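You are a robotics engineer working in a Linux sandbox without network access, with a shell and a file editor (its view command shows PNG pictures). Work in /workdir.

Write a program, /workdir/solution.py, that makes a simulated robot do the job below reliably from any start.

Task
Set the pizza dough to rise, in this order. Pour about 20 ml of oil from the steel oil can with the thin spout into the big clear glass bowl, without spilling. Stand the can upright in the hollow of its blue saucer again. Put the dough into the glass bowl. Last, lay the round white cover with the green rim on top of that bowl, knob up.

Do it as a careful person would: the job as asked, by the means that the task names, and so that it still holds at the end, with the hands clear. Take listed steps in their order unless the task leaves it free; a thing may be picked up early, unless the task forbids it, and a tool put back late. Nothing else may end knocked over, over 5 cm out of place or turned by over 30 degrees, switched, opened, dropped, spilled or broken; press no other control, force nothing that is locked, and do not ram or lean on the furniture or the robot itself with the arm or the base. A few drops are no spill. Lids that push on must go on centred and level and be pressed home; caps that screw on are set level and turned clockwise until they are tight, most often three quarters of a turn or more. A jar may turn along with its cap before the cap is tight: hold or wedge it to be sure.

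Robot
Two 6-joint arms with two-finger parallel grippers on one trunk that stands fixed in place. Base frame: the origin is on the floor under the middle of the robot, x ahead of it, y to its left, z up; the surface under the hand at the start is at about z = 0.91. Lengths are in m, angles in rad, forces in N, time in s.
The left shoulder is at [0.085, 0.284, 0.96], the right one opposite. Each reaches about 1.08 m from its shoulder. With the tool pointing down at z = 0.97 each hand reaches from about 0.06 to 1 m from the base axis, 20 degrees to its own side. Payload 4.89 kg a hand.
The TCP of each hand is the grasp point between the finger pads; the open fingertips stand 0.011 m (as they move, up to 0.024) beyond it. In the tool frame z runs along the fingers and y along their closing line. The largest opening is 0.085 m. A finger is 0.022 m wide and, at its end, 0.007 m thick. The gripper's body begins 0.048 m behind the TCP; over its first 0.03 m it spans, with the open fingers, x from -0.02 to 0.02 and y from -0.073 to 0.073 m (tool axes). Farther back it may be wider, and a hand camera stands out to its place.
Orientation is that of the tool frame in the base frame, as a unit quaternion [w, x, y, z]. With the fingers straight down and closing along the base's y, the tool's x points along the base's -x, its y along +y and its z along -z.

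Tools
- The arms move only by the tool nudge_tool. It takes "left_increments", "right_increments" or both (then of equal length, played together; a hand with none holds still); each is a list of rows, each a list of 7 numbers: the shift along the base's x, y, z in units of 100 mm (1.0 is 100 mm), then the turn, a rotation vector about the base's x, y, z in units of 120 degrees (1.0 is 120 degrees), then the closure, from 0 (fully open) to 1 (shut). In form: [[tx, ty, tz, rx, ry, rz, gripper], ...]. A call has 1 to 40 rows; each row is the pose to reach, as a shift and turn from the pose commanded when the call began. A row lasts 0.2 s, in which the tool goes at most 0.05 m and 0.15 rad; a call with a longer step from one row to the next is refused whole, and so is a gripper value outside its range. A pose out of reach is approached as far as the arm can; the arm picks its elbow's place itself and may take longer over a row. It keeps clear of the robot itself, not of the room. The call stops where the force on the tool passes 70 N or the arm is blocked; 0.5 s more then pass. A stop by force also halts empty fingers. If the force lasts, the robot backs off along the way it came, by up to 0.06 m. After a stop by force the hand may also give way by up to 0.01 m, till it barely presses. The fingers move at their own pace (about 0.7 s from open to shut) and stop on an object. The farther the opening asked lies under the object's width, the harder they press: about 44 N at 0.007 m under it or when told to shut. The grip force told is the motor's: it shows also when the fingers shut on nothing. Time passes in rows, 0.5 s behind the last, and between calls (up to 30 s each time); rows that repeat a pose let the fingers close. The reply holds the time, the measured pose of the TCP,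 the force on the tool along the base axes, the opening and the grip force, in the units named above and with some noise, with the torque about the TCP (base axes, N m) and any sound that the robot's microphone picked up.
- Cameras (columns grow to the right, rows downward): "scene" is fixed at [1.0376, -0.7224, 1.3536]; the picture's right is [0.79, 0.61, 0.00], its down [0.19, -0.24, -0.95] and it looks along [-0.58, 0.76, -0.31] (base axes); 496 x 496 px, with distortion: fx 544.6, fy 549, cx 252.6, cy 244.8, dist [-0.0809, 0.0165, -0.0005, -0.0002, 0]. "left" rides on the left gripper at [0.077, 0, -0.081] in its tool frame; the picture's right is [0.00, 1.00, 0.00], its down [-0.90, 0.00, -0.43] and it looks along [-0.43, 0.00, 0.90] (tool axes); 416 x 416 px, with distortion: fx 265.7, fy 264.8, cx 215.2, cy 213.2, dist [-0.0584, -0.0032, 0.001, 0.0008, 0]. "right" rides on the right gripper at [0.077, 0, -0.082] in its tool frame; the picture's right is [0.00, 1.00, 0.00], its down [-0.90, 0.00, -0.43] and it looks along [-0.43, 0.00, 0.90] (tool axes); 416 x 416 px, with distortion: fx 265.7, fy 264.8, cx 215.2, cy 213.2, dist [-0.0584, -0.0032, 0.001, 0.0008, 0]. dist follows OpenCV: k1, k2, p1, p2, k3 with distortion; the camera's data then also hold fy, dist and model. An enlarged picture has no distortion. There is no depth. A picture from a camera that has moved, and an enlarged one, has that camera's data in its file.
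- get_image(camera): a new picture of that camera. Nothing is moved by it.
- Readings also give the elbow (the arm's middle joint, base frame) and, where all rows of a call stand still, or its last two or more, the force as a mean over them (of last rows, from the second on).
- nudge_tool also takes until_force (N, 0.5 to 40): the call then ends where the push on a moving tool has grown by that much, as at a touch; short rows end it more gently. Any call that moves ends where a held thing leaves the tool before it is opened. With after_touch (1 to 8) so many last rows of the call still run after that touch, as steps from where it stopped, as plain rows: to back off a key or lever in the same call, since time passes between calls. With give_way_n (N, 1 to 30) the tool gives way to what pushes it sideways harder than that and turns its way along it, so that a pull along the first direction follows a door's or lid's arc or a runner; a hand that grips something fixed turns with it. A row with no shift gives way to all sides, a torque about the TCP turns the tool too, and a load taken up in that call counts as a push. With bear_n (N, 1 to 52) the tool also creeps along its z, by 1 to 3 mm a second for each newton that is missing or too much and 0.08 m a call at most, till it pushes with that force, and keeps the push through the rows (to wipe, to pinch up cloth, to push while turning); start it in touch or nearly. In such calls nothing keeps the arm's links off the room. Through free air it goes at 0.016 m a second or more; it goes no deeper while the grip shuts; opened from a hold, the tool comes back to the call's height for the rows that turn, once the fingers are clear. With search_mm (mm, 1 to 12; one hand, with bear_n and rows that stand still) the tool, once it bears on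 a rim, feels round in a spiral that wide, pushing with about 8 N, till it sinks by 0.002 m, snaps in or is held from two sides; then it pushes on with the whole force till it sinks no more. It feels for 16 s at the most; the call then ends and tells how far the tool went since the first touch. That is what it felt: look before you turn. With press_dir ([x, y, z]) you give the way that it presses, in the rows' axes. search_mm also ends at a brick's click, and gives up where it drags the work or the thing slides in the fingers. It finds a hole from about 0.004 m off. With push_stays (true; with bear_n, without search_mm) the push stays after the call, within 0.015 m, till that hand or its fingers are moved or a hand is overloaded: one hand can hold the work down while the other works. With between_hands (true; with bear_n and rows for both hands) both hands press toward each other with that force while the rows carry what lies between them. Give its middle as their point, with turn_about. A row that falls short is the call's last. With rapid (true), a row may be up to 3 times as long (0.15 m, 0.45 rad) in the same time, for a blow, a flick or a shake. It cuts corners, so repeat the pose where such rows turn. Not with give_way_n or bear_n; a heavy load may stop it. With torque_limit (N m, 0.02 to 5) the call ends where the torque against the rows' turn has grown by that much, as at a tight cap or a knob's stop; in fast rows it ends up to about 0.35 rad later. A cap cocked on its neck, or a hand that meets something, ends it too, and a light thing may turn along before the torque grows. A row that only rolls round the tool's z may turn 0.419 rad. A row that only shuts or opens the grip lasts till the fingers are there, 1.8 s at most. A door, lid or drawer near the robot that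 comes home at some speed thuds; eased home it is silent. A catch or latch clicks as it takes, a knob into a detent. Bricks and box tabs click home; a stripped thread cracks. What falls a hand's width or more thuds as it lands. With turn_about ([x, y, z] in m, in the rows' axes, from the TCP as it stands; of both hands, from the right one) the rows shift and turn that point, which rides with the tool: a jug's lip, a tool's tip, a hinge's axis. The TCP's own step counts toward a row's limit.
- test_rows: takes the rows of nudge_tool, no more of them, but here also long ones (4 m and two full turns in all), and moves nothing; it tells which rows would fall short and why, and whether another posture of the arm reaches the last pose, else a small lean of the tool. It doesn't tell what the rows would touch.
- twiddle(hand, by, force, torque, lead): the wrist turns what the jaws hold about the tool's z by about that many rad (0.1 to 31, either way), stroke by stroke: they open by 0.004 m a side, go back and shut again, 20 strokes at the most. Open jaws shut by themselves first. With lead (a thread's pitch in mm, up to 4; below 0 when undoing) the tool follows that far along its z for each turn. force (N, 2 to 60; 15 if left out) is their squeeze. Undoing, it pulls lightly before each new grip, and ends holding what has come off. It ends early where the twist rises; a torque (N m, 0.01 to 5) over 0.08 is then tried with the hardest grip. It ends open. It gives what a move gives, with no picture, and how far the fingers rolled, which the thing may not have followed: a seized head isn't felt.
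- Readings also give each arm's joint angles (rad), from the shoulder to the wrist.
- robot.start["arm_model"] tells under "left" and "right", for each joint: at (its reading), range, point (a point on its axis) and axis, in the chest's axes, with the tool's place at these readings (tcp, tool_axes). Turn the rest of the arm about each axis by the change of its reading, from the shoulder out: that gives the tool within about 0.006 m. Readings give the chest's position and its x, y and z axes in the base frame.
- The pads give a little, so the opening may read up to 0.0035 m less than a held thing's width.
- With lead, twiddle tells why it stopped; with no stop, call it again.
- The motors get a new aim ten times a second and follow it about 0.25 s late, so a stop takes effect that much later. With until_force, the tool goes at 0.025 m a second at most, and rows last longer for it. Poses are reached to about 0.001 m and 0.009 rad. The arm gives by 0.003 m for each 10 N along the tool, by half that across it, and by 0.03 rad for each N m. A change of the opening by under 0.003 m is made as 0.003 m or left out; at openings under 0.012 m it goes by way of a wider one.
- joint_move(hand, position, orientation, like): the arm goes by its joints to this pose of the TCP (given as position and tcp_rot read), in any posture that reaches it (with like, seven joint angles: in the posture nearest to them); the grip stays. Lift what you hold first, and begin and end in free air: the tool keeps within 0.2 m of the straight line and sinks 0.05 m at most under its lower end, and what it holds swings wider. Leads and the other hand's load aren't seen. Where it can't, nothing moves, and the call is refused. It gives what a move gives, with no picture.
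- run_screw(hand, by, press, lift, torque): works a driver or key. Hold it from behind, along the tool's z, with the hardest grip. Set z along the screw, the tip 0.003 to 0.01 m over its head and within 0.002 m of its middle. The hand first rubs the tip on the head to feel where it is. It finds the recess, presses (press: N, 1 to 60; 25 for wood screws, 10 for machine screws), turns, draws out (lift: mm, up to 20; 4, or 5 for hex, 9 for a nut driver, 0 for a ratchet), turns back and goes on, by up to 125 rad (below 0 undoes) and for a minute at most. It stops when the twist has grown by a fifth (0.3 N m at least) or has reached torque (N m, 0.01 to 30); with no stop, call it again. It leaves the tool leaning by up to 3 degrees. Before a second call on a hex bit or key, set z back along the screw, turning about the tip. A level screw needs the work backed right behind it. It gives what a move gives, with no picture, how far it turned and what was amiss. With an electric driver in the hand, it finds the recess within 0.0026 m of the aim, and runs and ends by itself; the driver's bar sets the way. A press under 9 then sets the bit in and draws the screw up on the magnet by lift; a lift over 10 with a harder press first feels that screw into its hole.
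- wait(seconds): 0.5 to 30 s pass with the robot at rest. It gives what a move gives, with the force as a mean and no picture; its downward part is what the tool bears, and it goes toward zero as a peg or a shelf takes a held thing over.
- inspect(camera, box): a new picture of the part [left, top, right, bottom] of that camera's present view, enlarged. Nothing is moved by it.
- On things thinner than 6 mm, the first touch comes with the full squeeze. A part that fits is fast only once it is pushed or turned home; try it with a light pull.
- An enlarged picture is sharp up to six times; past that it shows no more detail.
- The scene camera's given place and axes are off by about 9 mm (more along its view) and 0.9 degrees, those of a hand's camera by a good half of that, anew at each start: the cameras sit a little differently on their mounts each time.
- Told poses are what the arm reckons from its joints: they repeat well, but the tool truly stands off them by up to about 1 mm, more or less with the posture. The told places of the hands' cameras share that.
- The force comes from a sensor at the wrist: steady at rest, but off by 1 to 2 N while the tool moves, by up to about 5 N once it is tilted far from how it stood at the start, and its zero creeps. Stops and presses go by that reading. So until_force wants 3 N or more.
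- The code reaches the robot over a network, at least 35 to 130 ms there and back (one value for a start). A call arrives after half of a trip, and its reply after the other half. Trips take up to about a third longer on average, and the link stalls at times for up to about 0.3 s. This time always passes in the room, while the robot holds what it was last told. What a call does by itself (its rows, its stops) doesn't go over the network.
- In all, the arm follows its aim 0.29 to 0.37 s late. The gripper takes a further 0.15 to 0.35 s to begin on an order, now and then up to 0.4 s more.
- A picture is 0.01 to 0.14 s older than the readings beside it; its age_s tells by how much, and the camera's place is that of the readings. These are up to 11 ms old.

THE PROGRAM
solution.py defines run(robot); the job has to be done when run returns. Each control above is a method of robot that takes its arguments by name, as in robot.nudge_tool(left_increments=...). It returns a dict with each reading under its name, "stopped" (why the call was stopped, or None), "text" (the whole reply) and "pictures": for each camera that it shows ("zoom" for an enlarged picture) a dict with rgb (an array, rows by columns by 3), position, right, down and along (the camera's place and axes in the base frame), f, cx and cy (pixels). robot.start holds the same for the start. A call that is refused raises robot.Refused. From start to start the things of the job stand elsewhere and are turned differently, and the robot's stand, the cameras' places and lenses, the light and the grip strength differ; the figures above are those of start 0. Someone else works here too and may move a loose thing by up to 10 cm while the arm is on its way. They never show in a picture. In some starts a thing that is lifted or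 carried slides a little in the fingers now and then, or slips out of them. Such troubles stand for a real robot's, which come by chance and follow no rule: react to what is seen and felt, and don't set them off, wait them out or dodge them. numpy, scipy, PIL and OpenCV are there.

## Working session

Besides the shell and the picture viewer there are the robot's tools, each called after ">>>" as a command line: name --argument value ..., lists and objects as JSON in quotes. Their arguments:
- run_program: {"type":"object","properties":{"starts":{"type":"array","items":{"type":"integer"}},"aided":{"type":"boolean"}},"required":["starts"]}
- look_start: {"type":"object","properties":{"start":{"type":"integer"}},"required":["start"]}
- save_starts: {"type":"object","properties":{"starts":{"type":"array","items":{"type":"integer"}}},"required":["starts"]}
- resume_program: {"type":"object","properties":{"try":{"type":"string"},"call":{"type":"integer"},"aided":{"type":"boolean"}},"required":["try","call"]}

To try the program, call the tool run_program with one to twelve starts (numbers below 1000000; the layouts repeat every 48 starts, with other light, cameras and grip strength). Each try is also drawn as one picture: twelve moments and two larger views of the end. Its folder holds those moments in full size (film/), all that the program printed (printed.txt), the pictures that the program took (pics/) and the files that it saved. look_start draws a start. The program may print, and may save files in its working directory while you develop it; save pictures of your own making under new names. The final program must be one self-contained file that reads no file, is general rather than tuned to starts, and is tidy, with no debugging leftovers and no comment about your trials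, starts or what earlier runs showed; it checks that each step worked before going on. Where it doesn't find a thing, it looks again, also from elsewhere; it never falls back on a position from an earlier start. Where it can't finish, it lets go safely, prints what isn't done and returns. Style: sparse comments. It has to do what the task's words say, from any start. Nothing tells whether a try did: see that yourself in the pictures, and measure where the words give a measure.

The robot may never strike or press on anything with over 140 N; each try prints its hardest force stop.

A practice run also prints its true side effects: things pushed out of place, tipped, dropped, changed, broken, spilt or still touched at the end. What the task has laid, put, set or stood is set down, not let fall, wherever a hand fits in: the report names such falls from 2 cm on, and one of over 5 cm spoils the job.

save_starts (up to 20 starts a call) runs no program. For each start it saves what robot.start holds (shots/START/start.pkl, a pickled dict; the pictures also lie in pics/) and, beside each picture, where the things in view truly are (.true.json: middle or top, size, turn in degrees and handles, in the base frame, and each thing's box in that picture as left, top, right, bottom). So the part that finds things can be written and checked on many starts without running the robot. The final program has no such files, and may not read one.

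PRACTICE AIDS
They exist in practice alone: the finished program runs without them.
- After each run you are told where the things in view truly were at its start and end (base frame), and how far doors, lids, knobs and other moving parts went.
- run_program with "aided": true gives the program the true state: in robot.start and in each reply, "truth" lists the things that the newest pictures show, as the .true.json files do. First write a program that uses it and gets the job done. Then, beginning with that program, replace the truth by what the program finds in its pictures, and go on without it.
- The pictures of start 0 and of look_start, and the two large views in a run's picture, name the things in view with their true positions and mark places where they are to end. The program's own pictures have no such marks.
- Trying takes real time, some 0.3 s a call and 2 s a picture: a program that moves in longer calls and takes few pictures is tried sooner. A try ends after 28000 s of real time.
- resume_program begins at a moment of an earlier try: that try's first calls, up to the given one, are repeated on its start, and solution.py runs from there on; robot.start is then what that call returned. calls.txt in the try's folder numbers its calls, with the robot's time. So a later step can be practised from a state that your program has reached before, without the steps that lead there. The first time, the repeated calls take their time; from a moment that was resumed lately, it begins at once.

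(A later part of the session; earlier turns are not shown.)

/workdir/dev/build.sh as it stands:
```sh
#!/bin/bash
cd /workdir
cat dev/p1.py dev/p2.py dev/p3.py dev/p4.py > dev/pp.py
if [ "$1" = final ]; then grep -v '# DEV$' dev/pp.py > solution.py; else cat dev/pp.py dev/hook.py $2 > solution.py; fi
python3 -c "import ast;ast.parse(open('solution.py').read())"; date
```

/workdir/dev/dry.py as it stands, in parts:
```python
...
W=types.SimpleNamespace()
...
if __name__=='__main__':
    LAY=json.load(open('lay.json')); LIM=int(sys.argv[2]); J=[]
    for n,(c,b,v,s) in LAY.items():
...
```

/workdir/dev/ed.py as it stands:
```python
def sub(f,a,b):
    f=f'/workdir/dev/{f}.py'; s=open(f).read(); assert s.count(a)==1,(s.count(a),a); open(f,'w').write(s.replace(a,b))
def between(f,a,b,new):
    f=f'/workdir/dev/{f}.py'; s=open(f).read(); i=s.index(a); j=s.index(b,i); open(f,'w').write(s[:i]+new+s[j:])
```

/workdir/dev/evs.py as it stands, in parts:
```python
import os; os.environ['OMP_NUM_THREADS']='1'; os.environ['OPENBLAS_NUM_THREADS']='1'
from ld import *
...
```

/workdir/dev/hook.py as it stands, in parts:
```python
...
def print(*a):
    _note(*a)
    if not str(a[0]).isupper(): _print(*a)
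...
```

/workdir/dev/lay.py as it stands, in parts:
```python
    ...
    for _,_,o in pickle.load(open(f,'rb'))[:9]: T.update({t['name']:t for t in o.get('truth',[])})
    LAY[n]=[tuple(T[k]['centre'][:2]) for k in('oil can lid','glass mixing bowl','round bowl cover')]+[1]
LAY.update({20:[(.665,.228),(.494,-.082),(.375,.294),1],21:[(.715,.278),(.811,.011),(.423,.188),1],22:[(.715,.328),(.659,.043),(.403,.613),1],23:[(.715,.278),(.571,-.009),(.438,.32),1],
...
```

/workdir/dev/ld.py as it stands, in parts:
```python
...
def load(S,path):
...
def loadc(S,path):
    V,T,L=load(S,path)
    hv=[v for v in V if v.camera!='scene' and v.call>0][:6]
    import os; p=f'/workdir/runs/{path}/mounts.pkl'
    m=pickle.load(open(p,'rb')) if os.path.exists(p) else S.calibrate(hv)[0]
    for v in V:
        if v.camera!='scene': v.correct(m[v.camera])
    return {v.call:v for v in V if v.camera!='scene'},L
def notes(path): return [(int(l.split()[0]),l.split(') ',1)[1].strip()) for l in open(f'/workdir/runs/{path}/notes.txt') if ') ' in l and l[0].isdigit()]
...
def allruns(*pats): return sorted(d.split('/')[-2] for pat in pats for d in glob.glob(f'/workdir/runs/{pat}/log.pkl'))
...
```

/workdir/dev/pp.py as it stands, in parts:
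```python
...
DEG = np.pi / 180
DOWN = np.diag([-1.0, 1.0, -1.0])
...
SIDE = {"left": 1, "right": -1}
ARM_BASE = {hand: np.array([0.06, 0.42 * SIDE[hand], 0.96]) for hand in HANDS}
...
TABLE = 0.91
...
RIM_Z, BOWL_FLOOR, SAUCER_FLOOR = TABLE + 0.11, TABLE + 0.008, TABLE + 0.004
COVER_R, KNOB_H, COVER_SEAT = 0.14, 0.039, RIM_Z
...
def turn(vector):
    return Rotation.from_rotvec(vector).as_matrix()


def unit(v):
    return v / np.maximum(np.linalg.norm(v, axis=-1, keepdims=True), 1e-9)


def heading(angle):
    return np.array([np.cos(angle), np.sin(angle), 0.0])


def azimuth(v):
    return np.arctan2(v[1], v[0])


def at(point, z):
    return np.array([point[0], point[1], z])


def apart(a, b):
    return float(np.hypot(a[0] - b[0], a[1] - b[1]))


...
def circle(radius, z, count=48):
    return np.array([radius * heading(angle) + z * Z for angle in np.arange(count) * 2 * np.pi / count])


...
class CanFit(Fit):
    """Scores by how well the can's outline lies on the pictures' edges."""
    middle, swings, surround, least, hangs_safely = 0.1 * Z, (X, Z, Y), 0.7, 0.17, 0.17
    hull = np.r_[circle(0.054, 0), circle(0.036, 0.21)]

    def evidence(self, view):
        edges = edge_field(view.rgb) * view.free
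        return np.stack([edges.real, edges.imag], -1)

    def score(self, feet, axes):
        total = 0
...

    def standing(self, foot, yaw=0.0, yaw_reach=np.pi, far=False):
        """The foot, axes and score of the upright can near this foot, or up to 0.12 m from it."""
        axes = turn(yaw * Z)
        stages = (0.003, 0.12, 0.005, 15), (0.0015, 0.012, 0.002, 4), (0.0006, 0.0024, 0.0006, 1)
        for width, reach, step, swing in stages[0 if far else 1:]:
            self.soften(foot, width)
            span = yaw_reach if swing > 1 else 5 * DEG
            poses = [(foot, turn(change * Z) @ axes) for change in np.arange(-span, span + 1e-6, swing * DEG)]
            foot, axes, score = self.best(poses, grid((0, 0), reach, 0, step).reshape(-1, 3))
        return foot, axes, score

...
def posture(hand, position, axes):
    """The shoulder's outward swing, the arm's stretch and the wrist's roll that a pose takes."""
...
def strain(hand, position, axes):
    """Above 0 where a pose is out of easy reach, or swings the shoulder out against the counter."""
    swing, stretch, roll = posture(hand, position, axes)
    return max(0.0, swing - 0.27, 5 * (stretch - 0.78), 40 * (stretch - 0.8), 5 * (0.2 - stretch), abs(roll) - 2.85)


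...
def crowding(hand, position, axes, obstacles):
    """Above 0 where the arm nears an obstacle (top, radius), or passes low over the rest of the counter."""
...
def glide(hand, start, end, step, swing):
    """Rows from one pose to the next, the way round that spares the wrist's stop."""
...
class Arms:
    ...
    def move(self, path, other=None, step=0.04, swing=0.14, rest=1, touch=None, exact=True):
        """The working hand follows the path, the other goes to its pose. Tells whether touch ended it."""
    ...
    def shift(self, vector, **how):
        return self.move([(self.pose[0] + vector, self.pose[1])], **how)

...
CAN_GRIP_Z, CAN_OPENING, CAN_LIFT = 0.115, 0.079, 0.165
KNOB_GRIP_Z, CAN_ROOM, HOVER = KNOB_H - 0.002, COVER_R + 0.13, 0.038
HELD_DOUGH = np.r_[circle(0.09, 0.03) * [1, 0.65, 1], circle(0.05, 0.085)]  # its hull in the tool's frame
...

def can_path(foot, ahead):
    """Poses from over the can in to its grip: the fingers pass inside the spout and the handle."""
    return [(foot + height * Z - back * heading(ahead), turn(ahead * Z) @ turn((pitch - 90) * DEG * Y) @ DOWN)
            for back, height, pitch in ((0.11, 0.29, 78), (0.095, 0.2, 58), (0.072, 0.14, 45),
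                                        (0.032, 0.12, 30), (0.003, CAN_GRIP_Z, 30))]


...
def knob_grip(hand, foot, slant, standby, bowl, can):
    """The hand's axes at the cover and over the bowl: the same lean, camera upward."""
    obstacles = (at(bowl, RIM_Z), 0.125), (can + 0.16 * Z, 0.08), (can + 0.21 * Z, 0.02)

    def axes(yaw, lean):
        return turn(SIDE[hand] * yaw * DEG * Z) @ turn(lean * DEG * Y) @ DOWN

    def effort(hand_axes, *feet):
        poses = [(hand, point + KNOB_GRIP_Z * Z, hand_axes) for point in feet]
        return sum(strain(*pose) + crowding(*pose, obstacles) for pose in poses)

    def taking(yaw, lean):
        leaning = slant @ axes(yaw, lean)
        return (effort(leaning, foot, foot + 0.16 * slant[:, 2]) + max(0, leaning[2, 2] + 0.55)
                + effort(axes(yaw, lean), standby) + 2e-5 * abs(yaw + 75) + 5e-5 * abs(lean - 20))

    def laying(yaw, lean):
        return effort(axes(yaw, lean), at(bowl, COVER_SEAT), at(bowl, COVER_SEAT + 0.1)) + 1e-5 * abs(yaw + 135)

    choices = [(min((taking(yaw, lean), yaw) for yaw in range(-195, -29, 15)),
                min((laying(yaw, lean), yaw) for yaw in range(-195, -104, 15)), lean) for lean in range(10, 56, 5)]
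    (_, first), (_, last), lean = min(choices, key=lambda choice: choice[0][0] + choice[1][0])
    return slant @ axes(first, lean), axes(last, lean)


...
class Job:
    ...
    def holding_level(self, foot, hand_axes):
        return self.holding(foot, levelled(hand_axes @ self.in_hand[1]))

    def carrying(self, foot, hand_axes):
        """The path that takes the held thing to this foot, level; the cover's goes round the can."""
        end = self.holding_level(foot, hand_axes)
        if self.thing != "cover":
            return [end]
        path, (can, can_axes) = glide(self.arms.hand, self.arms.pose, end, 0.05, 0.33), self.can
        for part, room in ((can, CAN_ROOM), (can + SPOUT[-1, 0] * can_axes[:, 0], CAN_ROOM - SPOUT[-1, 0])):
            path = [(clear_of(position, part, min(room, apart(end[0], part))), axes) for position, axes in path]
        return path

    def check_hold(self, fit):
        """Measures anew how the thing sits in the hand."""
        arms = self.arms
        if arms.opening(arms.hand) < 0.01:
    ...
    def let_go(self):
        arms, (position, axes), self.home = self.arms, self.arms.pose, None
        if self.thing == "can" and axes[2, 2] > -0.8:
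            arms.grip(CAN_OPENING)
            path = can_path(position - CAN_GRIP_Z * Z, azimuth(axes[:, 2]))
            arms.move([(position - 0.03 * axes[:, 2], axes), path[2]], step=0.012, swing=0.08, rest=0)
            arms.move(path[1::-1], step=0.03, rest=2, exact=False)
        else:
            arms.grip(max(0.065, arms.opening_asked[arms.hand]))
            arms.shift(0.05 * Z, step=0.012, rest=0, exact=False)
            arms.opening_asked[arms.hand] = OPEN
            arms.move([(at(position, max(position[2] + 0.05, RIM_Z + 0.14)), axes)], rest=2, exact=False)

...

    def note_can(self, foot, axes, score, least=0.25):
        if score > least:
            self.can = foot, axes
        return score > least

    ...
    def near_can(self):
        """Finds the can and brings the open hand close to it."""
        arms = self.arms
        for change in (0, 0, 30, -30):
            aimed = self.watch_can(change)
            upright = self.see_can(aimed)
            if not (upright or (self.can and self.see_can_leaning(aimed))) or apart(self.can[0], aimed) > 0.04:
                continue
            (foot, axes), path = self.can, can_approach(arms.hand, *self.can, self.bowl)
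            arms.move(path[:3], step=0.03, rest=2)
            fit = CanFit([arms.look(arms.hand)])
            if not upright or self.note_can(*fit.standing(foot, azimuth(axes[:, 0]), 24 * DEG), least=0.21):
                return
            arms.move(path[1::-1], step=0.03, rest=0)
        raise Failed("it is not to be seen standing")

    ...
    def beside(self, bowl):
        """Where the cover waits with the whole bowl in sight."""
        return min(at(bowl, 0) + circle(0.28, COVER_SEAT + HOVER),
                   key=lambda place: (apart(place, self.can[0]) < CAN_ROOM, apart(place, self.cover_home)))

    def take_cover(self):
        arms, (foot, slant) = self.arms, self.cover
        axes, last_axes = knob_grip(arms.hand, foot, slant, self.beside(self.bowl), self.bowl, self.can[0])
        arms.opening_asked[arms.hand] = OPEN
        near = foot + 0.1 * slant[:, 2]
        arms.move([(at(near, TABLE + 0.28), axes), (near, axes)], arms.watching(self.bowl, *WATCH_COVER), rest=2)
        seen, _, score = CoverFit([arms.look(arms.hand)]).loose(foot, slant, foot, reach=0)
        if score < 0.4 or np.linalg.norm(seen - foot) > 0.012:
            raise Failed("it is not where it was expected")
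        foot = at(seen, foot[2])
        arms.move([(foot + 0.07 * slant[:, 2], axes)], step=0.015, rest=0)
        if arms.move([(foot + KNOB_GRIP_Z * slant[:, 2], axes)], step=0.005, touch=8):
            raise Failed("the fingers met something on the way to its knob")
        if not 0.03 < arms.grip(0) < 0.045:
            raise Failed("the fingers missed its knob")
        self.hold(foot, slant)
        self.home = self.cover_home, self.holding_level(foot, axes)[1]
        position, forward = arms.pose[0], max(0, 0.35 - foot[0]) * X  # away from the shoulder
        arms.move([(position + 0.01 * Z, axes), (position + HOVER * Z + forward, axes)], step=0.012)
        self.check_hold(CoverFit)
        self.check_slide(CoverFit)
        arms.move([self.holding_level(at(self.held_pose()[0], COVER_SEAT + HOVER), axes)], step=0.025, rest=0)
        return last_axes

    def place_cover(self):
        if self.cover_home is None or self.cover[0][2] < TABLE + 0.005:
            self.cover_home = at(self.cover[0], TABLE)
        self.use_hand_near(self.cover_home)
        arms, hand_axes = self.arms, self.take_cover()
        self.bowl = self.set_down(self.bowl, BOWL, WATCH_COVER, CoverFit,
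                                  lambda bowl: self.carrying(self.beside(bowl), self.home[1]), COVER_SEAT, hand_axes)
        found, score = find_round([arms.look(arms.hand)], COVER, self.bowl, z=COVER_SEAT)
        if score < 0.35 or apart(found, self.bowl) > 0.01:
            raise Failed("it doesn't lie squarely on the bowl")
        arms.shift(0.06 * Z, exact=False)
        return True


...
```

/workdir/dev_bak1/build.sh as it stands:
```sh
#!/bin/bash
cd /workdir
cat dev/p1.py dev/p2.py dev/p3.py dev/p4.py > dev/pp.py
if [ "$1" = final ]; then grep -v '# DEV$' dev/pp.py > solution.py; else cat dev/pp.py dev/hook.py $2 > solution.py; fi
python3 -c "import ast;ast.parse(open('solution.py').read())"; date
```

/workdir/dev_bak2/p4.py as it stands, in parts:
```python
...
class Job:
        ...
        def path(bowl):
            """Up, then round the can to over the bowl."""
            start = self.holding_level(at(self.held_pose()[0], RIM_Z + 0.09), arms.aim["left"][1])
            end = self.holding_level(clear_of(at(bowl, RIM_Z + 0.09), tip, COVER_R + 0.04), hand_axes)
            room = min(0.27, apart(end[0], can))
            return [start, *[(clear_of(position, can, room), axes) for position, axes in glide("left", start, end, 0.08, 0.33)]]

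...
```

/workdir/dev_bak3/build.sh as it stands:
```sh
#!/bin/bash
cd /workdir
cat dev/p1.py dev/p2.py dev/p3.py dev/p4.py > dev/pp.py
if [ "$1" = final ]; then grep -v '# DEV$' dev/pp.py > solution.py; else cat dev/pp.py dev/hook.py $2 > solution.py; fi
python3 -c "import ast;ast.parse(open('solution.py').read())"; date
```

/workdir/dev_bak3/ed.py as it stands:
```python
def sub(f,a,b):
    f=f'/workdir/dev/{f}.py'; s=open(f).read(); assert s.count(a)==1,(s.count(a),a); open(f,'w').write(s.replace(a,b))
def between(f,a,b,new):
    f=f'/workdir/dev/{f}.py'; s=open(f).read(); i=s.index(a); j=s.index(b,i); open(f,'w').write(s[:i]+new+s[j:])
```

```bash
cd /workdir/dev; python3 - <<'E'
from ed import *
sub('p2','0.7, 0.17, 0.17','0.7, 0.165, 0.17')
sub('p4','''    def note_can(self, foot, axes, score, least=0.25):
        if score > least:
            self.can = foot, axes
        return score > least''','''    def note_can(self, foot, axes, score):
        if score > CanFit.least:
            self.can = foot, axes
        return score > CanFit.least''')
sub('p4',', 24 * DEG), least=0.21)',', 24 * DEG))')
E
./build.sh
cat > evs2.py <<'E'
import os; os.environ['OMP_NUM_THREADS']='1'; os.environ['OPENBLAS_NUM_THREADS']='1'
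from ld import *
import pp as S
cv2.setNumThreads(1)
from multiprocessing import Pool
def one(r):
    V,L=loadc(S,r); N=[(c,t) for c,t in notes(r) if t.startswith('standing')]; out=[]
    if len(N)!=3: return None
    rng=np.random.default_rng(len(L))
    for k,(c,t) in enumerate(N[:2]):
        est=np.array(eval(t[t.index('['):t.index(']')+1])); fit=S.CanFit([V[c]]); yaw=float(t.split('yaw ')[1].split()[0])*S.DEG
        a=(yaw,24*S.DEG) if k==1 else (); tr=np.array(V[c].T['oil can lid']['centre'])
        f,ax,s=fit.standing(est,*a); out+=[*((f-tr)[:2]*1000),S.azimuth(ax[:,0])/S.DEG]
        if k==0:
            t0=time.process_time(); f,ax,s=fit.standing(est+S.heading(rng.uniform(0,6.3))*rng.uniform(0.03,0.1),far=True); out+=[S.apart(f,tr)*1000,s,time.process_time()-t0]
            f,ax,s=fit.standing(est+S.heading(rng.uniform(0,6.3))*0.2,far=True); out+=[s]
    return r,out
with Pool(2) as P:
    for x in P.imap(one,allruns('016_*','018_*')):
        if x: print(x[0],np.round(x[1],2).tolist())
E
time python3 evs2.py; sed -n 115,175p ../runs/017_start24/calls.txt | cut -c1-70; ls ../runs/017_start24/pics | grep png | tail -40 | tr '\n' ' '
```

```text
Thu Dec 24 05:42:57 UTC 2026
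016_start113 [1.2, 0.2, -114.0, 1.16, 0.23, 1.8, 0.16, 3.6, -0.6, -113.0]
016_start114 [-0.4, 0.4, -113.0, 0.6, 0.24, 1.86, 0.11, 2.8, -0.8, -109.0]
016_start115 [1.0, -2.2, -114.0, 1.97, 0.24, 1.69, 0.16, 1.2, -1.0, -115.0]
016_start147 [0.0, 1.6, -114.0, 1.19, 0.25, 1.77, 0.14, 2.2, 0.4, -112.0]
016_start149 [0.0, 0.4, -114.0, 0.37, 0.23, 1.76, 0.17, 0.6, -0.2, -112.0]
016_start150 [1.6, 1.8, -115.0, 2.17, 0.24, 1.77, 0.17, 3.0, 0.0, -111.0]
016_start153 [1.2, 0.0, -114.0, 1.33, 0.26, 1.73, 0.15, 4.0, -2.6, -111.0]
016_start154 [0.8, 1.0, -115.0, 1.3, 0.25, 1.73, 0.15, 1.0, 0.2, -113.0]
016_start156 [0.6, 0.6, -115.0, 0.86, 0.24, 1.92, 0.14, 1.4, -0.6, -110.0]
016_start157 [1.0, 1.8, -115.0, 2.2, 0.23, 1.7, 0.16, 0.2, 1.8, -113.0]
016_start158 [0.6, 0.0, -114.0, 0.99, 0.25, 1.67, 0.13, 1.4, -0.6, -113.0]
016_start159 [-0.8, 1.0, -114.0, 1.74, 0.25, 1.67, 0.12, 1.8, -0.2, -110.0]
018_start24 [1.2, -1.6, -114.0, 1.92, 0.24, 1.62, 0.15, 3.2, -2.2, -111.0]
018_start27 [0.0, -1.0, -115.0, 0.9, 0.23, 1.63, 0.14, 2.8, -2.2, -115.0]
018_start29 [1.8, -1.2, -115.0, 2.01, 0.24, 1.74, 0.09, 3.2, -1.2, -115.0]
018_start30 [-0.4, 2.0, -114.0, 2.17, 0.27, 1.88, 0.17, 0.4, 1.2, -110.0]
115 130.6 s nudge_tool
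116 130.7 s get_image
117 130.8 s get_image
118 139.5 s nudge_tool
119 139.6 s get_image
120 142.9 s nudge_tool
121 143.0 s get_image
122 146.3 s nudge_tool
123 146.4 s get_image
124 150.5 s nudge_tool
125 150.6 s get_image
126 155.2 s nudge_tool
127 155.3 s get_image
128 158.7 s nudge_tool
129 160.4 s nudge_tool
130 162.3 s nudge_tool
131 162.4 s get_image
132 162.5 s get_image
133 167.6 s nudge_tool
134 167.6 s get_image
135 167.7 s get_image
136 172.8 s nudge_tool
137 172.9 s get_image
138 173.0 s get_image
139 182.6 s nudge_tool
140 182.6 s get_image
141 186.0 s nudge_tool
142 186.1 s get_image
143 189.8 s nudge_tool
144 189.9 s get_image
145 194.0 s nudge_tool
146 194.1 s get_image
147 198.9 s nudge_tool
148 199.0 s get_image
149 202.3 s nudge_tool
150 204.0 s nudge_tool
151 205.7 s nudge_tool
152 205.8 s get_image
153 205.9 s get_image
154 211.0 s nudge_tool
155 211.0 s get_image
156 211.1 s get_image
157 216.2 s nudge_tool
158 216.3 s get_image
159 216.4 s get_image
160 225.7 s nudge_tool
161 225.8 s get_image
162 229.1 s nudge_tool
163 229.2 s get_image
164 232.7 s nudge_tool
165 232.8 s get_image
166 237.2 s nudge_tool
167 237.3 s get_image
168 242.3 s nudge_tool
169 242.3 s get_image
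170 245.7 s nudge_tool
171 247.3 s nudge_tool
172 249.0 s nudge_tool
173 249.1 s get_image
174 249.2 s get_image
175 254.3 s nudge_tool
254_left.png 255_right.png 258_left.png 260_left.png 262_left.png 264_left.png 266_left.png 271_left.png 272_right.png 274_left.png 275_right.png 277_left.png 278_right.png 281_left.png 283_left.png 285_left.png 287_left.png 289_left.png 294_left.png 295_right.png 297_left.png 298_right.png 300_left.png 301_right.png 303_left.png 306_left.png 308_left.png 310_left.png 312_left.png 316_left.png 317_right.png 320_left.png 321_right.png 323_left.png 324_right.png 326_left.png 328_left.png 330_left.png 333_left.png 335_left.png 
real	0m33.810s
user	0m56.968s
sys	0m9.149s
```

```bash
cd /workdir/dev; python3 - <<'E'
from ed import *
sub('p4','''        if score > CanFit.least:
            self.can = foot, axes
        return score > CanFit.least''','''        found = score > 0.185
        if found:
            self.can = foot, axes
        return found''')
sub('p4','(0.003, CAN_GRIP_Z, 30)','(0.004, CAN_GRIP_Z, 30)')
sub('p4','''    choices = [(min((taking(yaw, lean), yaw) for yaw in range(-195, -29, 15)),
                min((laying(yaw, lean), yaw) for yaw in range(-195, -104, 15)), lean) for lean in range(10, 56, 5)]
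''','''    def yaws(start, place):  # as far round as the wrist's stop allows
        return np.arange(start, SIDE[hand] * azimuth(place - ARM_BASE[hand]) / DEG - 160, -15)

    choices = [(min((taking(yaw, lean), yaw) for yaw in yaws(-30, foot)),
                min((laying(yaw, lean), yaw) for yaw in yaws(-105, bowl)), lean) for lean in range(10, 56, 5)]
''')
sub('p4','''def can_path(foot, ahead):''','''def aloft(hand, position, axes):
    """The pose raised clear of all things, and drawn in by what that lies beyond easy reach."""
    position = at(position, max(position[2], TABLE + 0.28))
    beyond = max(0, posture(hand, position, axes)[1] - 0.77)
    return position + beyond * unit(at(ARM_BASE[hand] - position, 0)), axes


def can_path(foot, ahead):''')
sub('p4','arms.move([(at(position, max(position[2] + 0.05, RIM_Z + 0.14)), axes)], rest=2, exact=False)','arms.move([aloft(arms.hand, *arms.pose)], rest=2, exact=False)')
sub('p4','arms.move([(at(near, TABLE + 0.28), axes), (near, axes)]','arms.move([aloft(arms.hand, near, axes), (near, axes)]')
sub('p4','''        arms.shift(0.06 * Z, exact=False)
''','')
E
./build.sh; time python3 dry.py real 30
```

```text
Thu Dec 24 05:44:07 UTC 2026
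1 b[ 0.57 -0.08] c[0.41 0.28] [20, -75, -135]: 
11 b[ 0.38 -0.07] c[0.31 0.42] [20, -75, -135]: W-cover 3 upper @pour/tip
13 b[ 0.48 -0.08] c[0.44 0.38] [20, -75, -135]: 
14 b[0.61 0.02] c[0.38 0.5 ] [30, -75, -135]: 
15 b[ 0.71 -0.04] c[0.34 0.23] [20, -75, -150]: 
16 b[ 0.43 -0.  ] c[0.35 0.39] [20, -75, -135]: 
17 b[ 0.38 -0.  ] c[0.4  0.45] [20, -75, -135]: 
4 b[ 0.71 -0.05] c[0.3  0.36] [20, -75, -150]: 
5 b[0.73 0.09] c[0.36 0.5 ] [35, -75, -135]: W-bowl 24 cam @place_dough
8 b[ 0.63 -0.06] c[0.4  0.36] [20, -75, -135]: 
9 b[0.72 0.02] c[0.37 0.12] [20, -75, -135]: 
10 b[0.55 0.03] c[0.44 0.52] [30, -75, -135]: 
0 b[0.59 0.03] c[0.39 0.42] [20, -75, -135]: 
18 b[ 0.44 -0.  ] c[0.32 0.34] [20, -75, -135]: 
19 b[0.42 0.02] c[0.35 0.41] [20, -75, -135]: 
2 b[ 0.44 -0.02] c[0.39 0.45] [20, -75, -135]: 
3 b[ 0.74 -0.  ] c[0.36 0.48] [30, -75, -135]: 
6 b[ 0.48 -0.  ] c[0.34 0.38] [20, -75, -135]: 
12 b[ 0.73 -0.02] c[0.32 0.19] [20, -75, -150]: 
24 b[ 0.66 -0.02] c[0.31 0.12] [20, -75, -135]: 
27 b[ 0.72 -0.02] c[0.43 0.37] [20, -75, -150]: 
29 b[0.55 0.02] c[0.35 0.49] [30, -75, -135]: 
30 b[ 0.37 -0.08] c[0.39 0.32] [20, -75, -135]: 
20 b[ 0.49 -0.08] c[0.38 0.29] [20, -75, -135]: 
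21 b[0.81 0.01] c[0.42 0.19] [25, -75, -165]: W-bowl 18 cam @place_dough
22 b[0.66 0.04] c[0.4  0.61] [55, -75, -135]: Wstrain 26 [0.33 0.45 1.69] @place_cover/take_cover
23 b[ 0.57 -0.01] c[0.44 0.32] [20, -75, -135]: 
25 b[0.56 0.07] c[ 0.95 -0.38] [30, -150, -135]: W-mixer 2 upper @set_down/hover; W-bowl 29 cam @oil_bowl/take_can
26 b[0.35 0.04] c[0.36 0.39] [20, -75, -135]: 
28 b[ 0.77 -0.02] c[0.36 0.5 ] [35, -75, -150]: 
31 b[0.76 0.11] c[ 0.84 -0.43] [40, -150, -165]: W-mixer -20 fore @place_cover/take_cover
real	0m22.020s
user	0m42.118s
sys	0m0.155s
```

```bash
cd /workdir/dev; cat caps.py; cat > kg.py <<'E'
import dry,sys,json,numpy as np,pp as S
from pp import *
LAY=json.load(open('lay.json')); dry.LIM=35
def one(a):
    n,lean,f,l=a
    def kg(hand,foot,slant,standby,bowl,can):
        ax=lambda y:turn(SIDE[hand]*y*DEG*Z)@turn(lean*DEG*Y)@DOWN
        obstacles=(at(bowl,RIM_Z),0.125),(can+0.16*Z,0.08),(can+0.21*Z,0.02)
        e=lambda a,p:(round(strain(hand,p+KNOB_GRIP_Z*Z,a),2),round(crowding(hand,p+KNOB_GRIP_Z*Z,a,obstacles),2))
        dry.W.kg=str([lean,f,l,e(ax(f),foot),e(ax(f),foot+.16*Z),e(ax(f),standby),e(ax(l),at(bowl,COVER_SEAT)),e(ax(l),at(bowl,COVER_SEAT+.1))]).replace('np.float64','').replace('(0.0)','0').replace(' ',''); return ax(f),ax(l)
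    S.knob_grip=kg
    return dry.one((n,*LAY[n])).split(']',2)[2]
from multiprocessing import Pool
J=eval(sys.argv[1])
for r in Pool(2).imap(one,J): print(r)
E
python3 kg.py "[('31',lean,f,l) for lean in (20,25,30,35) for f in (-120,-150,-165) for l in (-165,-180)]"; echo; python3 kg.py "[('25',lean,f,l) for lean in (20,25,30,35) for f in (-135,-150,-165) for l in (-135,)]"
```

```text
import numpy as np, pp as S
from pp import X,Y,Z,unit,heading,at
def seg(a,b,r,n=None):
    n=n or int(np.linalg.norm(b-a)/0.02)+2; return np.c_[np.linspace(a,b,n),np.full(n,r)]
def arm(hand,p,A):
    side=1 if hand=='left' else -1; swing,stretch,roll=S.posture(hand,p,A); swing*=side
    base=S.ARM_BASE[hand]; n=heading(swing+np.pi/2); out=side*n; z=A[:,2]
    w=p-0.242*z; link=unit(np.cross(z,n)); w2=w-0.1*link; w1=w2+0.127*out
    d=w1-base; L=min(np.linalg.norm(d),0.8169); u=unit(d); up=np.cross(u,n)
    a=(0.425**2-0.392**2+L*L)/(2*L); el=base+a*u+np.sqrt(max(0.425**2-a*a,0))*up
    return dict(upper=seg(base+0.135*out,el+0.135*out,0.05),elbow=seg(el+0.02*out,el+0.14*out,0.058),fore=seg(el,w1,0.04),
        wrist1=seg(w1+0.02*out,w2,0.04),wrist2=seg(w2-0.02*link,w,0.04),flange=seg(w-0.02*z,p-0.11*z,0.042),
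        fingers=np.r_[seg(p-0.055*z+0.055*A[:,1],p+0.01*z+0.04*A[:,1],0.016),seg(p-0.055*z-0.055*A[:,1],p+0.01*z-0.04*A[:,1],0.016)],
        cam=seg(p+A@[0.04,0,-0.12],p+A@[0.085,0,-0.097],0.022))
def ringpts(c,r,z,n=40): return np.c_[S.circle(r,z,n)+at(c,0),np.zeros(n)]
def bowl(c): return np.concatenate([ringpts(c,r,z) for r,z in((0.125,1.02),(0.11,0.97))])
def mixer(c,yaw):
    h=heading(yaw); m=at(c,0)-0.028*h
    return np.concatenate([ringpts(m,0.108,z) for z in(1.077,1.04,1.0,0.96)]+[seg(m+0.1*h+1.06*Z,m+0.155*h+1.055*Z,0.009),seg(m+0.155*h+1.055*Z,m+0.15*h+0.97*Z,0.009)])
def can(f,A): return np.concatenate([seg(f+A@a,f+A@b,r) for a,b,r in(([0,0,.04],[0,0,.18],.032),([0,0,.18],[0,0,.208],.008),([.06,0,.04],[.075,0,.16],.008),([-.065,0,.07],[-.065,0,.155],.009))]+[np.c_[S.circle(0.045,0.01,12)@A.T+f,np.full(12,0.01)]])
def cover(f,A): return np.concatenate([np.c_[S.circle(r,0.006,n)@A.T+f,np.full(n,0.007)] for r,n in((0.134,48),(0.1,30),(0.06,16))])
def gap(a,b): return (np.linalg.norm(a[:,None,:3]-b[None,:,:3],axis=-1)-a[:,None,3]-b[None,:,3]).min()
def worst(parts,o): return min((round(gap(v,o)*1000),k) for k,v in parts.items())
```

```bash
cd /workdir/dev; sed -i 's/^from pp import \*/from pp import *; from builtins import print/' kg.py
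python3 kg.py "[('31',lean,f,l) for lean in (20,25,30,35) for f in (-120,-150,-165) for l in (-165,-180)]"; echo; python3 kg.py "[('25',lean,f,l) for lean in (20,25,30,35) for f in (-135,-150,-165) for l in (-135,)]"
```

```text
 [20,-120,-165,(0.0,0.0),(0.0,0.0),((3.15),(1.15)),((0.02),(0.04)),((1.09),(0.83))]: Wstrain -34 [-0.29  0.88 -1.82] @set_down/hover; W-mixer -43 upper @set_down/hover
 [20,-120,-180,(0.0,0.0),(0.0,0.0),((3.15),(1.15)),(0.0,0),((0.45),(0.24))]: Wstrain -34 [-0.29  0.88 -1.82] @set_down/hover; W-mixer -43 upper @set_down/hover
 [20,-150,-165,(0.0,(0.02)),(0.0,0.0),((1.5),(1.28)),((0.02),(0.04)),((1.09),(0.83))]: Wstrain 7 [-0.27  0.84 -2.38] @set_down/hover; W-mixer -41 upper @place_cover/set_down
 [20,-150,-180,(0.0,(0.02)),(0.0,0.0),((1.5),(1.28)),(0.0,0),((0.45),(0.24))]: Wstrain 7 [-0.27  0.84 -2.38] @set_down/hover; W-mixer -41 upper @place_cover/set_down
 [20,-165,-165,((0.2),(0.03)),((0.2),0.0),((0.9),(1.32)),((0.02),(0.04)),((1.09),(0.83))]: Wstrain 22 [-0.25  0.82 -2.66] @set_down/hover; W-mixer -39 upper @set_down/hover
 [20,-165,-180,((0.2),(0.03)),((0.2),0.0),((0.9),(1.32)),(0.0,0),((0.45),(0.24))]: Wstrain 22 [-0.25  0.82 -2.66] @set_down/hover; W-mixer -39 upper @set_down/hover
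 [25,-120,-165,(0.0,(0.01)),(0.0,0.0),((2.94),(1.22)),(0.0,(0.01)),((0.5),(0.3))]: Wstrain -28 [-0.31  0.87 -1.81] @set_down/hover; W-mixer -45 upper @place_cover/set_down
 [25,-120,-180,(0.0,(0.01)),(0.0,0.0),((2.94),(1.22)),(0.0,0.0),((0.07),0)]: Wstrain -28 [-0.31  0.87 -1.81] @set_down/hover; W-mixer -45 upper @place_cover/set_down
 [25,-150,-165,(0.0,(0.07)),(0.0,0.0),((0.92),(1.39)),(0.0,(0.01)),((0.5),(0.3))]: Wstrain 22 [-0.28  0.82 -2.39] @set_down/hover; W-mixer -45 upper @place_cover/set_down
 [25,-150,-180,(0.0,(0.07)),(0.0,0.0),((0.92),(1.39)),(0.0,0.0),((0.07),0)]: Wstrain 22 [-0.28  0.82 -2.39] @set_down/hover; W-mixer -45 upper @place_cover/set_down
 [25,-165,-165,((0.2),(0.17)),((0.2),0.0),((0.18),(0.38)),(0.0,(0.01)),((0.5),(0.3))]: Wstrain 29 [ 0.16  0.71 -3.05] @place_cover/take_cover; W-mixer -1 upper @set_down/hover
 [25,-165,-180,((0.2),(0.17)),((0.2),0.0),((0.18),(0.38)),(0.0,0.0),((0.07),0)]: Wstrain 29 [ 0.16  0.71 -3.05] @place_cover/take_cover; W-mixer -1 upper @set_down/hover
 [30,-120,-165,(0.0,(0.09)),(0.0,0.0),((2.73),(1.31)),(0.0,0.0),((0.09),(0.02))]: Wstrain -23 [-0.33  0.87 -1.79] @set_down/hover; W-mixer -46 upper @place_cover/set_down
 [30,-120,-180,(0.0,(0.09)),(0.0,0.0),((2.73),(1.31)),(0.0,0.0),(0.0,0.0)]: Wstrain -23 [-0.33  0.87 -1.79] @set_down/hover; W-mixer -46 upper @place_cover/set_down
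 [30,-150,-165,(0.0,(0.16)),(0.0,0.0),((0.36),(0.54)),(0.0,0.0),((0.09),(0.02))]: W-mixer -16 upper @set_down/hover
 [30,-150,-180,(0.0,(0.16)),(0.0,0.0),((0.36),(0.54)),(0.0,0.0),(0.0,0.0)]: W-mixer -16 upper @set_down/hover
 [30,-165,-165,((0.2),(0.31)),((0.2),0.0),((0.04),(0.06)),(0.0,0.0),((0.09),(0.02))]: Wstrain 29 [ 0.16  0.68 -3.05] @place_cover/take_cover; W-mixer 10 fore @place_cover/take_cover
 [30,-165,-180,((0.2),(0.31)),((0.2),0.0),((0.04),(0.06)),(0.0,0.0),(0.0,0.0)]: Wstrain 29 [ 0.16  0.68 -3.05] @place_cover/take_cover; W-mixer 10 fore @place_cover/take_cover
 [35,-120,-165,(0.0,(0.26)),(0.0,0.0),((2.52),(1.41)),(0.0,0.0),((0.02),0.0)]: Wstrain -18 [-0.35  0.86 -1.78] @set_down/hover; W-mixer -45 upper @set_down/hover
 [35,-120,-180,(0.0,(0.26)),(0.0,0.0),((2.52),(1.41)),(0.0,0.0),(0.0,0.0)]: Wstrain -18 [-0.35  0.86 -1.78] @set_down/hover; W-mixer -45 upper @set_down/hover
 [35,-150,-165,(0.0,(0.48)),(0.0,0.0),((0.08),(0.31)),(0.0,0.0),((0.02),0.0)]: W-mixer -1 fore @place_cover/take_cover
 [35,-150,-180,(0.0,(0.48)),(0.0,0.0),((0.08),(0.31)),(0.0,0.0),(0.0,0.0)]: W-mixer -1 fore @place_cover/take_cover
 [35,-165,-165,((0.21),(0.75)),((0.21),0.0),(0.0,(0.02)),(0.0,0.0),((0.02),0.0)]: Wstrain 28 [ 0.16  0.64 -3.06] @place_cover/take_cover; W-mixer -11 fore @place_cover/take_cover
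 [35,-165,-180,((0.21),(0.75)),((0.21),0.0),(0.0,(0.02)),(0.0,0.0),(0.0,0.0)]: Wstrain 28 [ 0.16  0.64 -3.06] @place_cover/take_cover; W-mixer -11 fore @place_cover/take_cover

 [20,-135,-135,(0.0,(0.06)),((0.39),(0.21)),((1.88),(1.17)),(0.0,0.0),(0.0,0.0)]: Wstrain -2 [-0.47  0.85 -1.9 ] @set_down/hover; W-mixer -38 upper @set_down/hover; W-bowl 29 cam @oil_bowl/take_can
 [20,-150,-135,(0.0,(0.09)),((0.08),0.0),((1.03),(1.24)),(0.0,0.0),(0.0,0.0)]: Wstrain 19 [-0.46  0.83 -2.19] @set_down/hover; W-mixer -37 upper @set_down/hover; W-bowl 29 cam @oil_bowl/take_can
 [20,-165,-135,((0.12),(0.1)),((0.12),0.0),((0.31),(0.37)),(0.0,0.0),(0.0,0.0)]: W-mixer -3 upper @set_down/hover; W-bowl 29 cam @oil_bowl/take_can
 [25,-135,-135,(0.0,(0.11)),((0.07),0),((1.61),(1.25)),(0.0,0.0),(0.0,0.0)]: Wstrain 5 [-0.49  0.84 -1.89] @set_down/hover; W-mixer -43 upper @set_down/hover; W-bowl 29 cam @oil_bowl/take_can
 [25,-150,-135,(0.0,(0.17)),(0.0,0.0),((0.56),(0.89)),(0.0,0.0),(0.0,0.0)]: Wstrain 31 [-0.48  0.81 -2.18] @set_down/hover; W-mixer -20 upper @set_down/hover; W-bowl 29 cam @oil_bowl/take_can
 [25,-165,-135,((0.13),(0.25)),((0.13),0.0),((0.06),(0.05)),(0.0,0.0),(0.0,0.0)]: W-mixer 17 upper @set_down/hover; W-bowl 29 cam @oil_bowl/take_can
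 [30,-135,-135,(0.0,(0.19)),(0.0,0.0),((1.34),(1.34)),(0.0,0.0),(0.0,0.0)]: Wstrain 12 [-0.51  0.83 -1.88] @set_down/hover; W-mixer -41 upper @set_down/hover; W-bowl 29 cam @oil_bowl/take_can
 [30,-150,-135,(0.0,(0.29)),(0.0,0.0),((0.11),(0.34)),(0.0,0.0),(0.0,0.0)]: W-mixer 2 upper @set_down/hover; W-bowl 29 cam @oil_bowl/take_can
 [30,-165,-135,((0.13),(0.41)),((0.13),0.0),(0.0,(0.01)),(0.0,0.0),(0.0,0.0)]: W-mixer 30 upper @set_down/hover; W-bowl 29 cam @oil_bowl/take_can
 [35,-135,-135,(0.0,(0.41)),(0.0,0.0),((1.07),(1.45)),(0.0,0.0),(0.0,0.0)]: Wstrain 18 [-0.53  0.83 -1.87] @set_down/hover; W-mixer -39 upper @set_down/hover; W-bowl 29 cam @oil_bowl/take_can
 [35,-150,-135,(0.0,(0.6)),(0.0,0.0),((0.06),(0.22)),(0.0,0.0),(0.0,0.0)]: W-mixer 12 upper @set_down/hover; W-bowl 29 cam @oil_bowl/take_can
 [35,-165,-135,((0.13),(0.82)),((0.13),0.0),(0.0,0),(0.0,0.0),(0.0,0.0)]: W-mixer 34 fore @place_cover/take_cover; W-bowl 29 cam @oil_bowl/take_can
```

```bash
cd /workdir/dev; python3 - <<'E'
from ed import *
sub('p4','''        """The path that takes the held thing to this foot, level; the cover's goes round the can."""
        end = self.holding_level(foot, hand_axes)
        if self.thing != "cover":
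            return [end]
        path, (can, can_axes) = glide(self.arms.hand, self.arms.pose, end, 0.05, 0.33), self.can
''','''        """The path that takes the held thing to this foot, level. The cover goes round the can, or else over it."""
        hand, start, end = self.arms.hand, self.arms.pose, self.holding_level(foot, hand_axes)
        if self.thing != "cover" or apart(start[0], end[0]) < 0.06:
            return [end]
        path, (can, can_axes) = glide(hand, start, end, 0.05, 0.33), self.can
''')
sub('p4','''for position, axes in path]
        return path

    def check_hold''','''for position, axes in path]
        if all(apart(position, ARM_BASE[hand]) < LOW_REACH for position, _ in path[:-1]):
            return path
        return [aloft(hand, *start), aloft(hand, *end), end]

    def check_hold''')
sub('p4','''        return min(at(bowl, 0) + circle(0.28, COVER_SEAT + HOVER),
                   key=lambda place: (apart(place, self.can[0]) < CAN_ROOM, apart(place, self.cover_home)))
''','''        best = min(bowl + circle(0.28, 0),
                   key=lambda place: (apart(place, self.can[0]) < CAN_ROOM, apart(place, self.cover_home)))
        return at(best if apart(best, ARM_BASE[self.arms.hand]) < LOW_REACH else self.cover_home, COVER_SEAT + HOVER)
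''')
sub('p4','KNOB_GRIP_Z, CAN_ROOM, HOVER = KNOB_H - 0.002, COVER_R + 0.13, 0.038','KNOB_GRIP_Z, CAN_ROOM, HOVER, LOW_REACH = KNOB_H - 0.002, COVER_R + 0.13, 0.038, 0.8')
E
./build.sh; python3 -c "
import json,numpy as np
for n,(c,b,v,s) in json.load(open('lay.json')).items():
    if s>0 and np.hypot(b[0]-.06,b[1]-.42)>0.78: print(n,np.hypot(b[0]-.06,b[1]-.42))
"
```

```text
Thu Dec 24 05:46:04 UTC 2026
15 0.7939999999999999
4 0.8028573970513069
3 0.7991326548202119
12 0.8065513002903163
27 0.797938594128646
21 0.8551502791907397
28 0.8334776541695644
```

```bash
cd /workdir/dev; python3 - <<'E'
from ed import *
sub('p4','if all(apart(position, ARM_BASE[hand]) < LOW_REACH for position, _ in path[:-1]):','if apart(path[len(path) // 2][0], ARM_BASE[hand]) < LOW_REACH:')
E
./build.sh; python3 dry.py real 35 | awk 'length($0)>58'; echo; python3 dry.py "(0.635,-0.178)" 25
```

```text
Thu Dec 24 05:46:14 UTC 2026
11 b[ 0.38 -0.07] c[0.31 0.42] [20, -75, -135]: W-cover 3 upper @pour/tip
5 b[0.73 0.09] c[0.36 0.5 ] [35, -75, -135]: W-bowl 24 cam @place_dough
21 b[0.81 0.01] c[0.42 0.19] [25, -75, -165]: Wstrain 33 [-0.33  0.81 -0.27] @place_dough; W-bowl 18 cam @place_dough
22 b[0.66 0.04] c[0.4  0.61] [55, -75, -135]: Wstrain 26 [0.33 0.45 1.69] @place_cover/take_cover
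25 b[0.56 0.07] c[ 0.95 -0.38] [25, -150, -135]: W-bowl 29 cam @oil_bowl/take_can; cover-can 33  @place_cover/set_down
31 b[0.76 0.11] c[ 0.84 -0.43] [30, -90, -180]: W-mixer 34 upper @pour/tip; cover-can 34  @place_cover/set_down

1 b[0.78 0.13] c[ 0.94 -0.23] [25, -165, 165]: W-mixer 21 upper @pour/tip
11 b[0.87 0.12] c[ 0.94 -0.37] [50, -120, -180]: W-mixer -24 upper @pour/tip; W-bowl 24 cam @place_dough
13 b[0.87 0.13] c[ 0.91 -0.33] [50, -105, -180]: W-mixer -25 upper @pour/tip; W-bowl 24 cam @place_dough
14 b[0.69 0.13] c[ 0.92 -0.35] [20, -150, -180]: 
15 b[0.59 0.14] c[ 0.96 -0.13] [35, -165, -150]: W-mixer 2 upper @place_cover/take_cover; W-can 13 wrist2 @place_cover/take_cover
16 b[0.87 0.1 ] c[ 0.95 -0.29] [45, -135, -180]: W-mixer -21 upper @pour/tip; W-bowl 18 cam @place_dough; W-can 22 wrist2 @place_cover/take_cover
17 b[0.92 0.1 ] c[ 0.9  -0.35] [55, -105, -180]: Wstrain -11 [-0.19  0.86  0.16] @place_dough; W-mixer -42 upper @pour/tip; W-bowl 0 cam @place_dough; W-can 8 fore @place_cover/set_down; ostrain 20 [-0.13  0.83  0.32] @place_cover/take_cover
4 b[0.54 0.1 ] c[ 0.94 -0.31] [25, -150, -135]: 
5 b[0.57 0.06] c[ 0.94 -0.35] [20, -150, -135]: 
8 b[0.67 0.11] c[ 0.9  -0.31] [15, -150, -180]: 
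9 b[0.58 0.08] c[ 0.93 -0.02] [40, -180, -135]: W-mixer 0 upper @place_cover/take_cover; W-bowl 14 wrist2 @place_cover/take_cover; W-can -41 fore @place_cover/take_cover
10 b[0.8  0.07] c[ 0.91 -0.42] [30, -120, -180]: 
0 b[0.71 0.07] c[ 0.91 -0.32] [15, -150, -180]: 
18 b[0.81 0.1 ] c[ 0.92 -0.24] [30, -135, 165]: W-mixer 15 upper @pour/tip; W-can 24 wrist2 @place_cover/take_cover
19 b[0.83 0.08] c[ 0.9  -0.31] [35, -120, -180]: W-mixer 11 upper @pour/tip; W-bowl 24 cam @place_dough; W-can 18 wrist2 @place_cover/take_cover
2 b[0.86 0.12] c[ 0.91 -0.35] [50, -105, -180]: W-mixer -21 upper @pour/tip; W-bowl 24 cam @place_dough
3 b[0.56 0.1 ] c[ 0.94 -0.38] [20, -150, -135]: 
6 b[0.77 0.1 ] c[ 0.91 -0.28] [25, -135, -180]: 
12 b[0.52 0.12] c[ 0.93 -0.09] [35, -165, -135]: W-mixer 8 upper @place_cover/take_cover; W-can -9 fore @place_cover/take_cover
24 b[0.59 0.07] c[ 0.94 -0.07] [35, -180, -135]: W-mixer 4 upper @place_cover/take_cover; W-can -4 wrist2 @place_cover/take_cover
27 b[0.62 0.12] c[ 0.92 -0.27] [15, -165, -165]: 
29 b[0.76 0.08] c[ 0.95 -0.39] [25, -150, -180]: 
30 b[0.93 0.18] c[ 0.91 -0.22] [55, -120, -180]: Wstrain -11 [-0.59  0.86 -2.77] @set_down/let_go; W-mixer -57 elbow @pour/tip; W-bowl 9 cam @place_dough/let_go; W-can -11 fore @place_cover/take_cover
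20 b[0.81 0.13] c[ 0.92 -0.24] [35, -135, 165]: W-mixer 8 upper @pour/tip; W-can 11 wrist2 @place_cover/take_cover
21 b[0.54 0.09] c[ 0.93 -0.09] [35, -165, -135]: W-mixer 8 upper @place_cover/take_cover; W-can -9 fore @place_cover/take_cover
22 b[0.69 0.11] c[ 0.95 -0.46] [25, -135, -165]: 
23 b[0.78 0.11] c[ 0.91 -0.22] [25, -150, 165]: W-can 12 wrist2 @place_cover/take_cover
25 b[0.56 0.07] c[ 0.95 -0.38] [25, -150, -135]: 
26 b[0.95 0.11] c[ 0.94 -0.24] [50, -135, -180]: Wstrain -28 [-0.17  0.87  0.17] @place_dough; W-mixer -54 upper @place_cover/set_down; W-bowl -5 cam @place_dough; W-can -6 fore @place_cover/set_down; ostrain 2 [-0.12  0.84  0.34] @place_cover/take_cover
28 b[0.53 0.07] c[ 0.94 -0.45] [25, -135, -135]: 
31 b[0.76 0.11] c[ 0.84 -0.43] [30, -90, -180]: 
```

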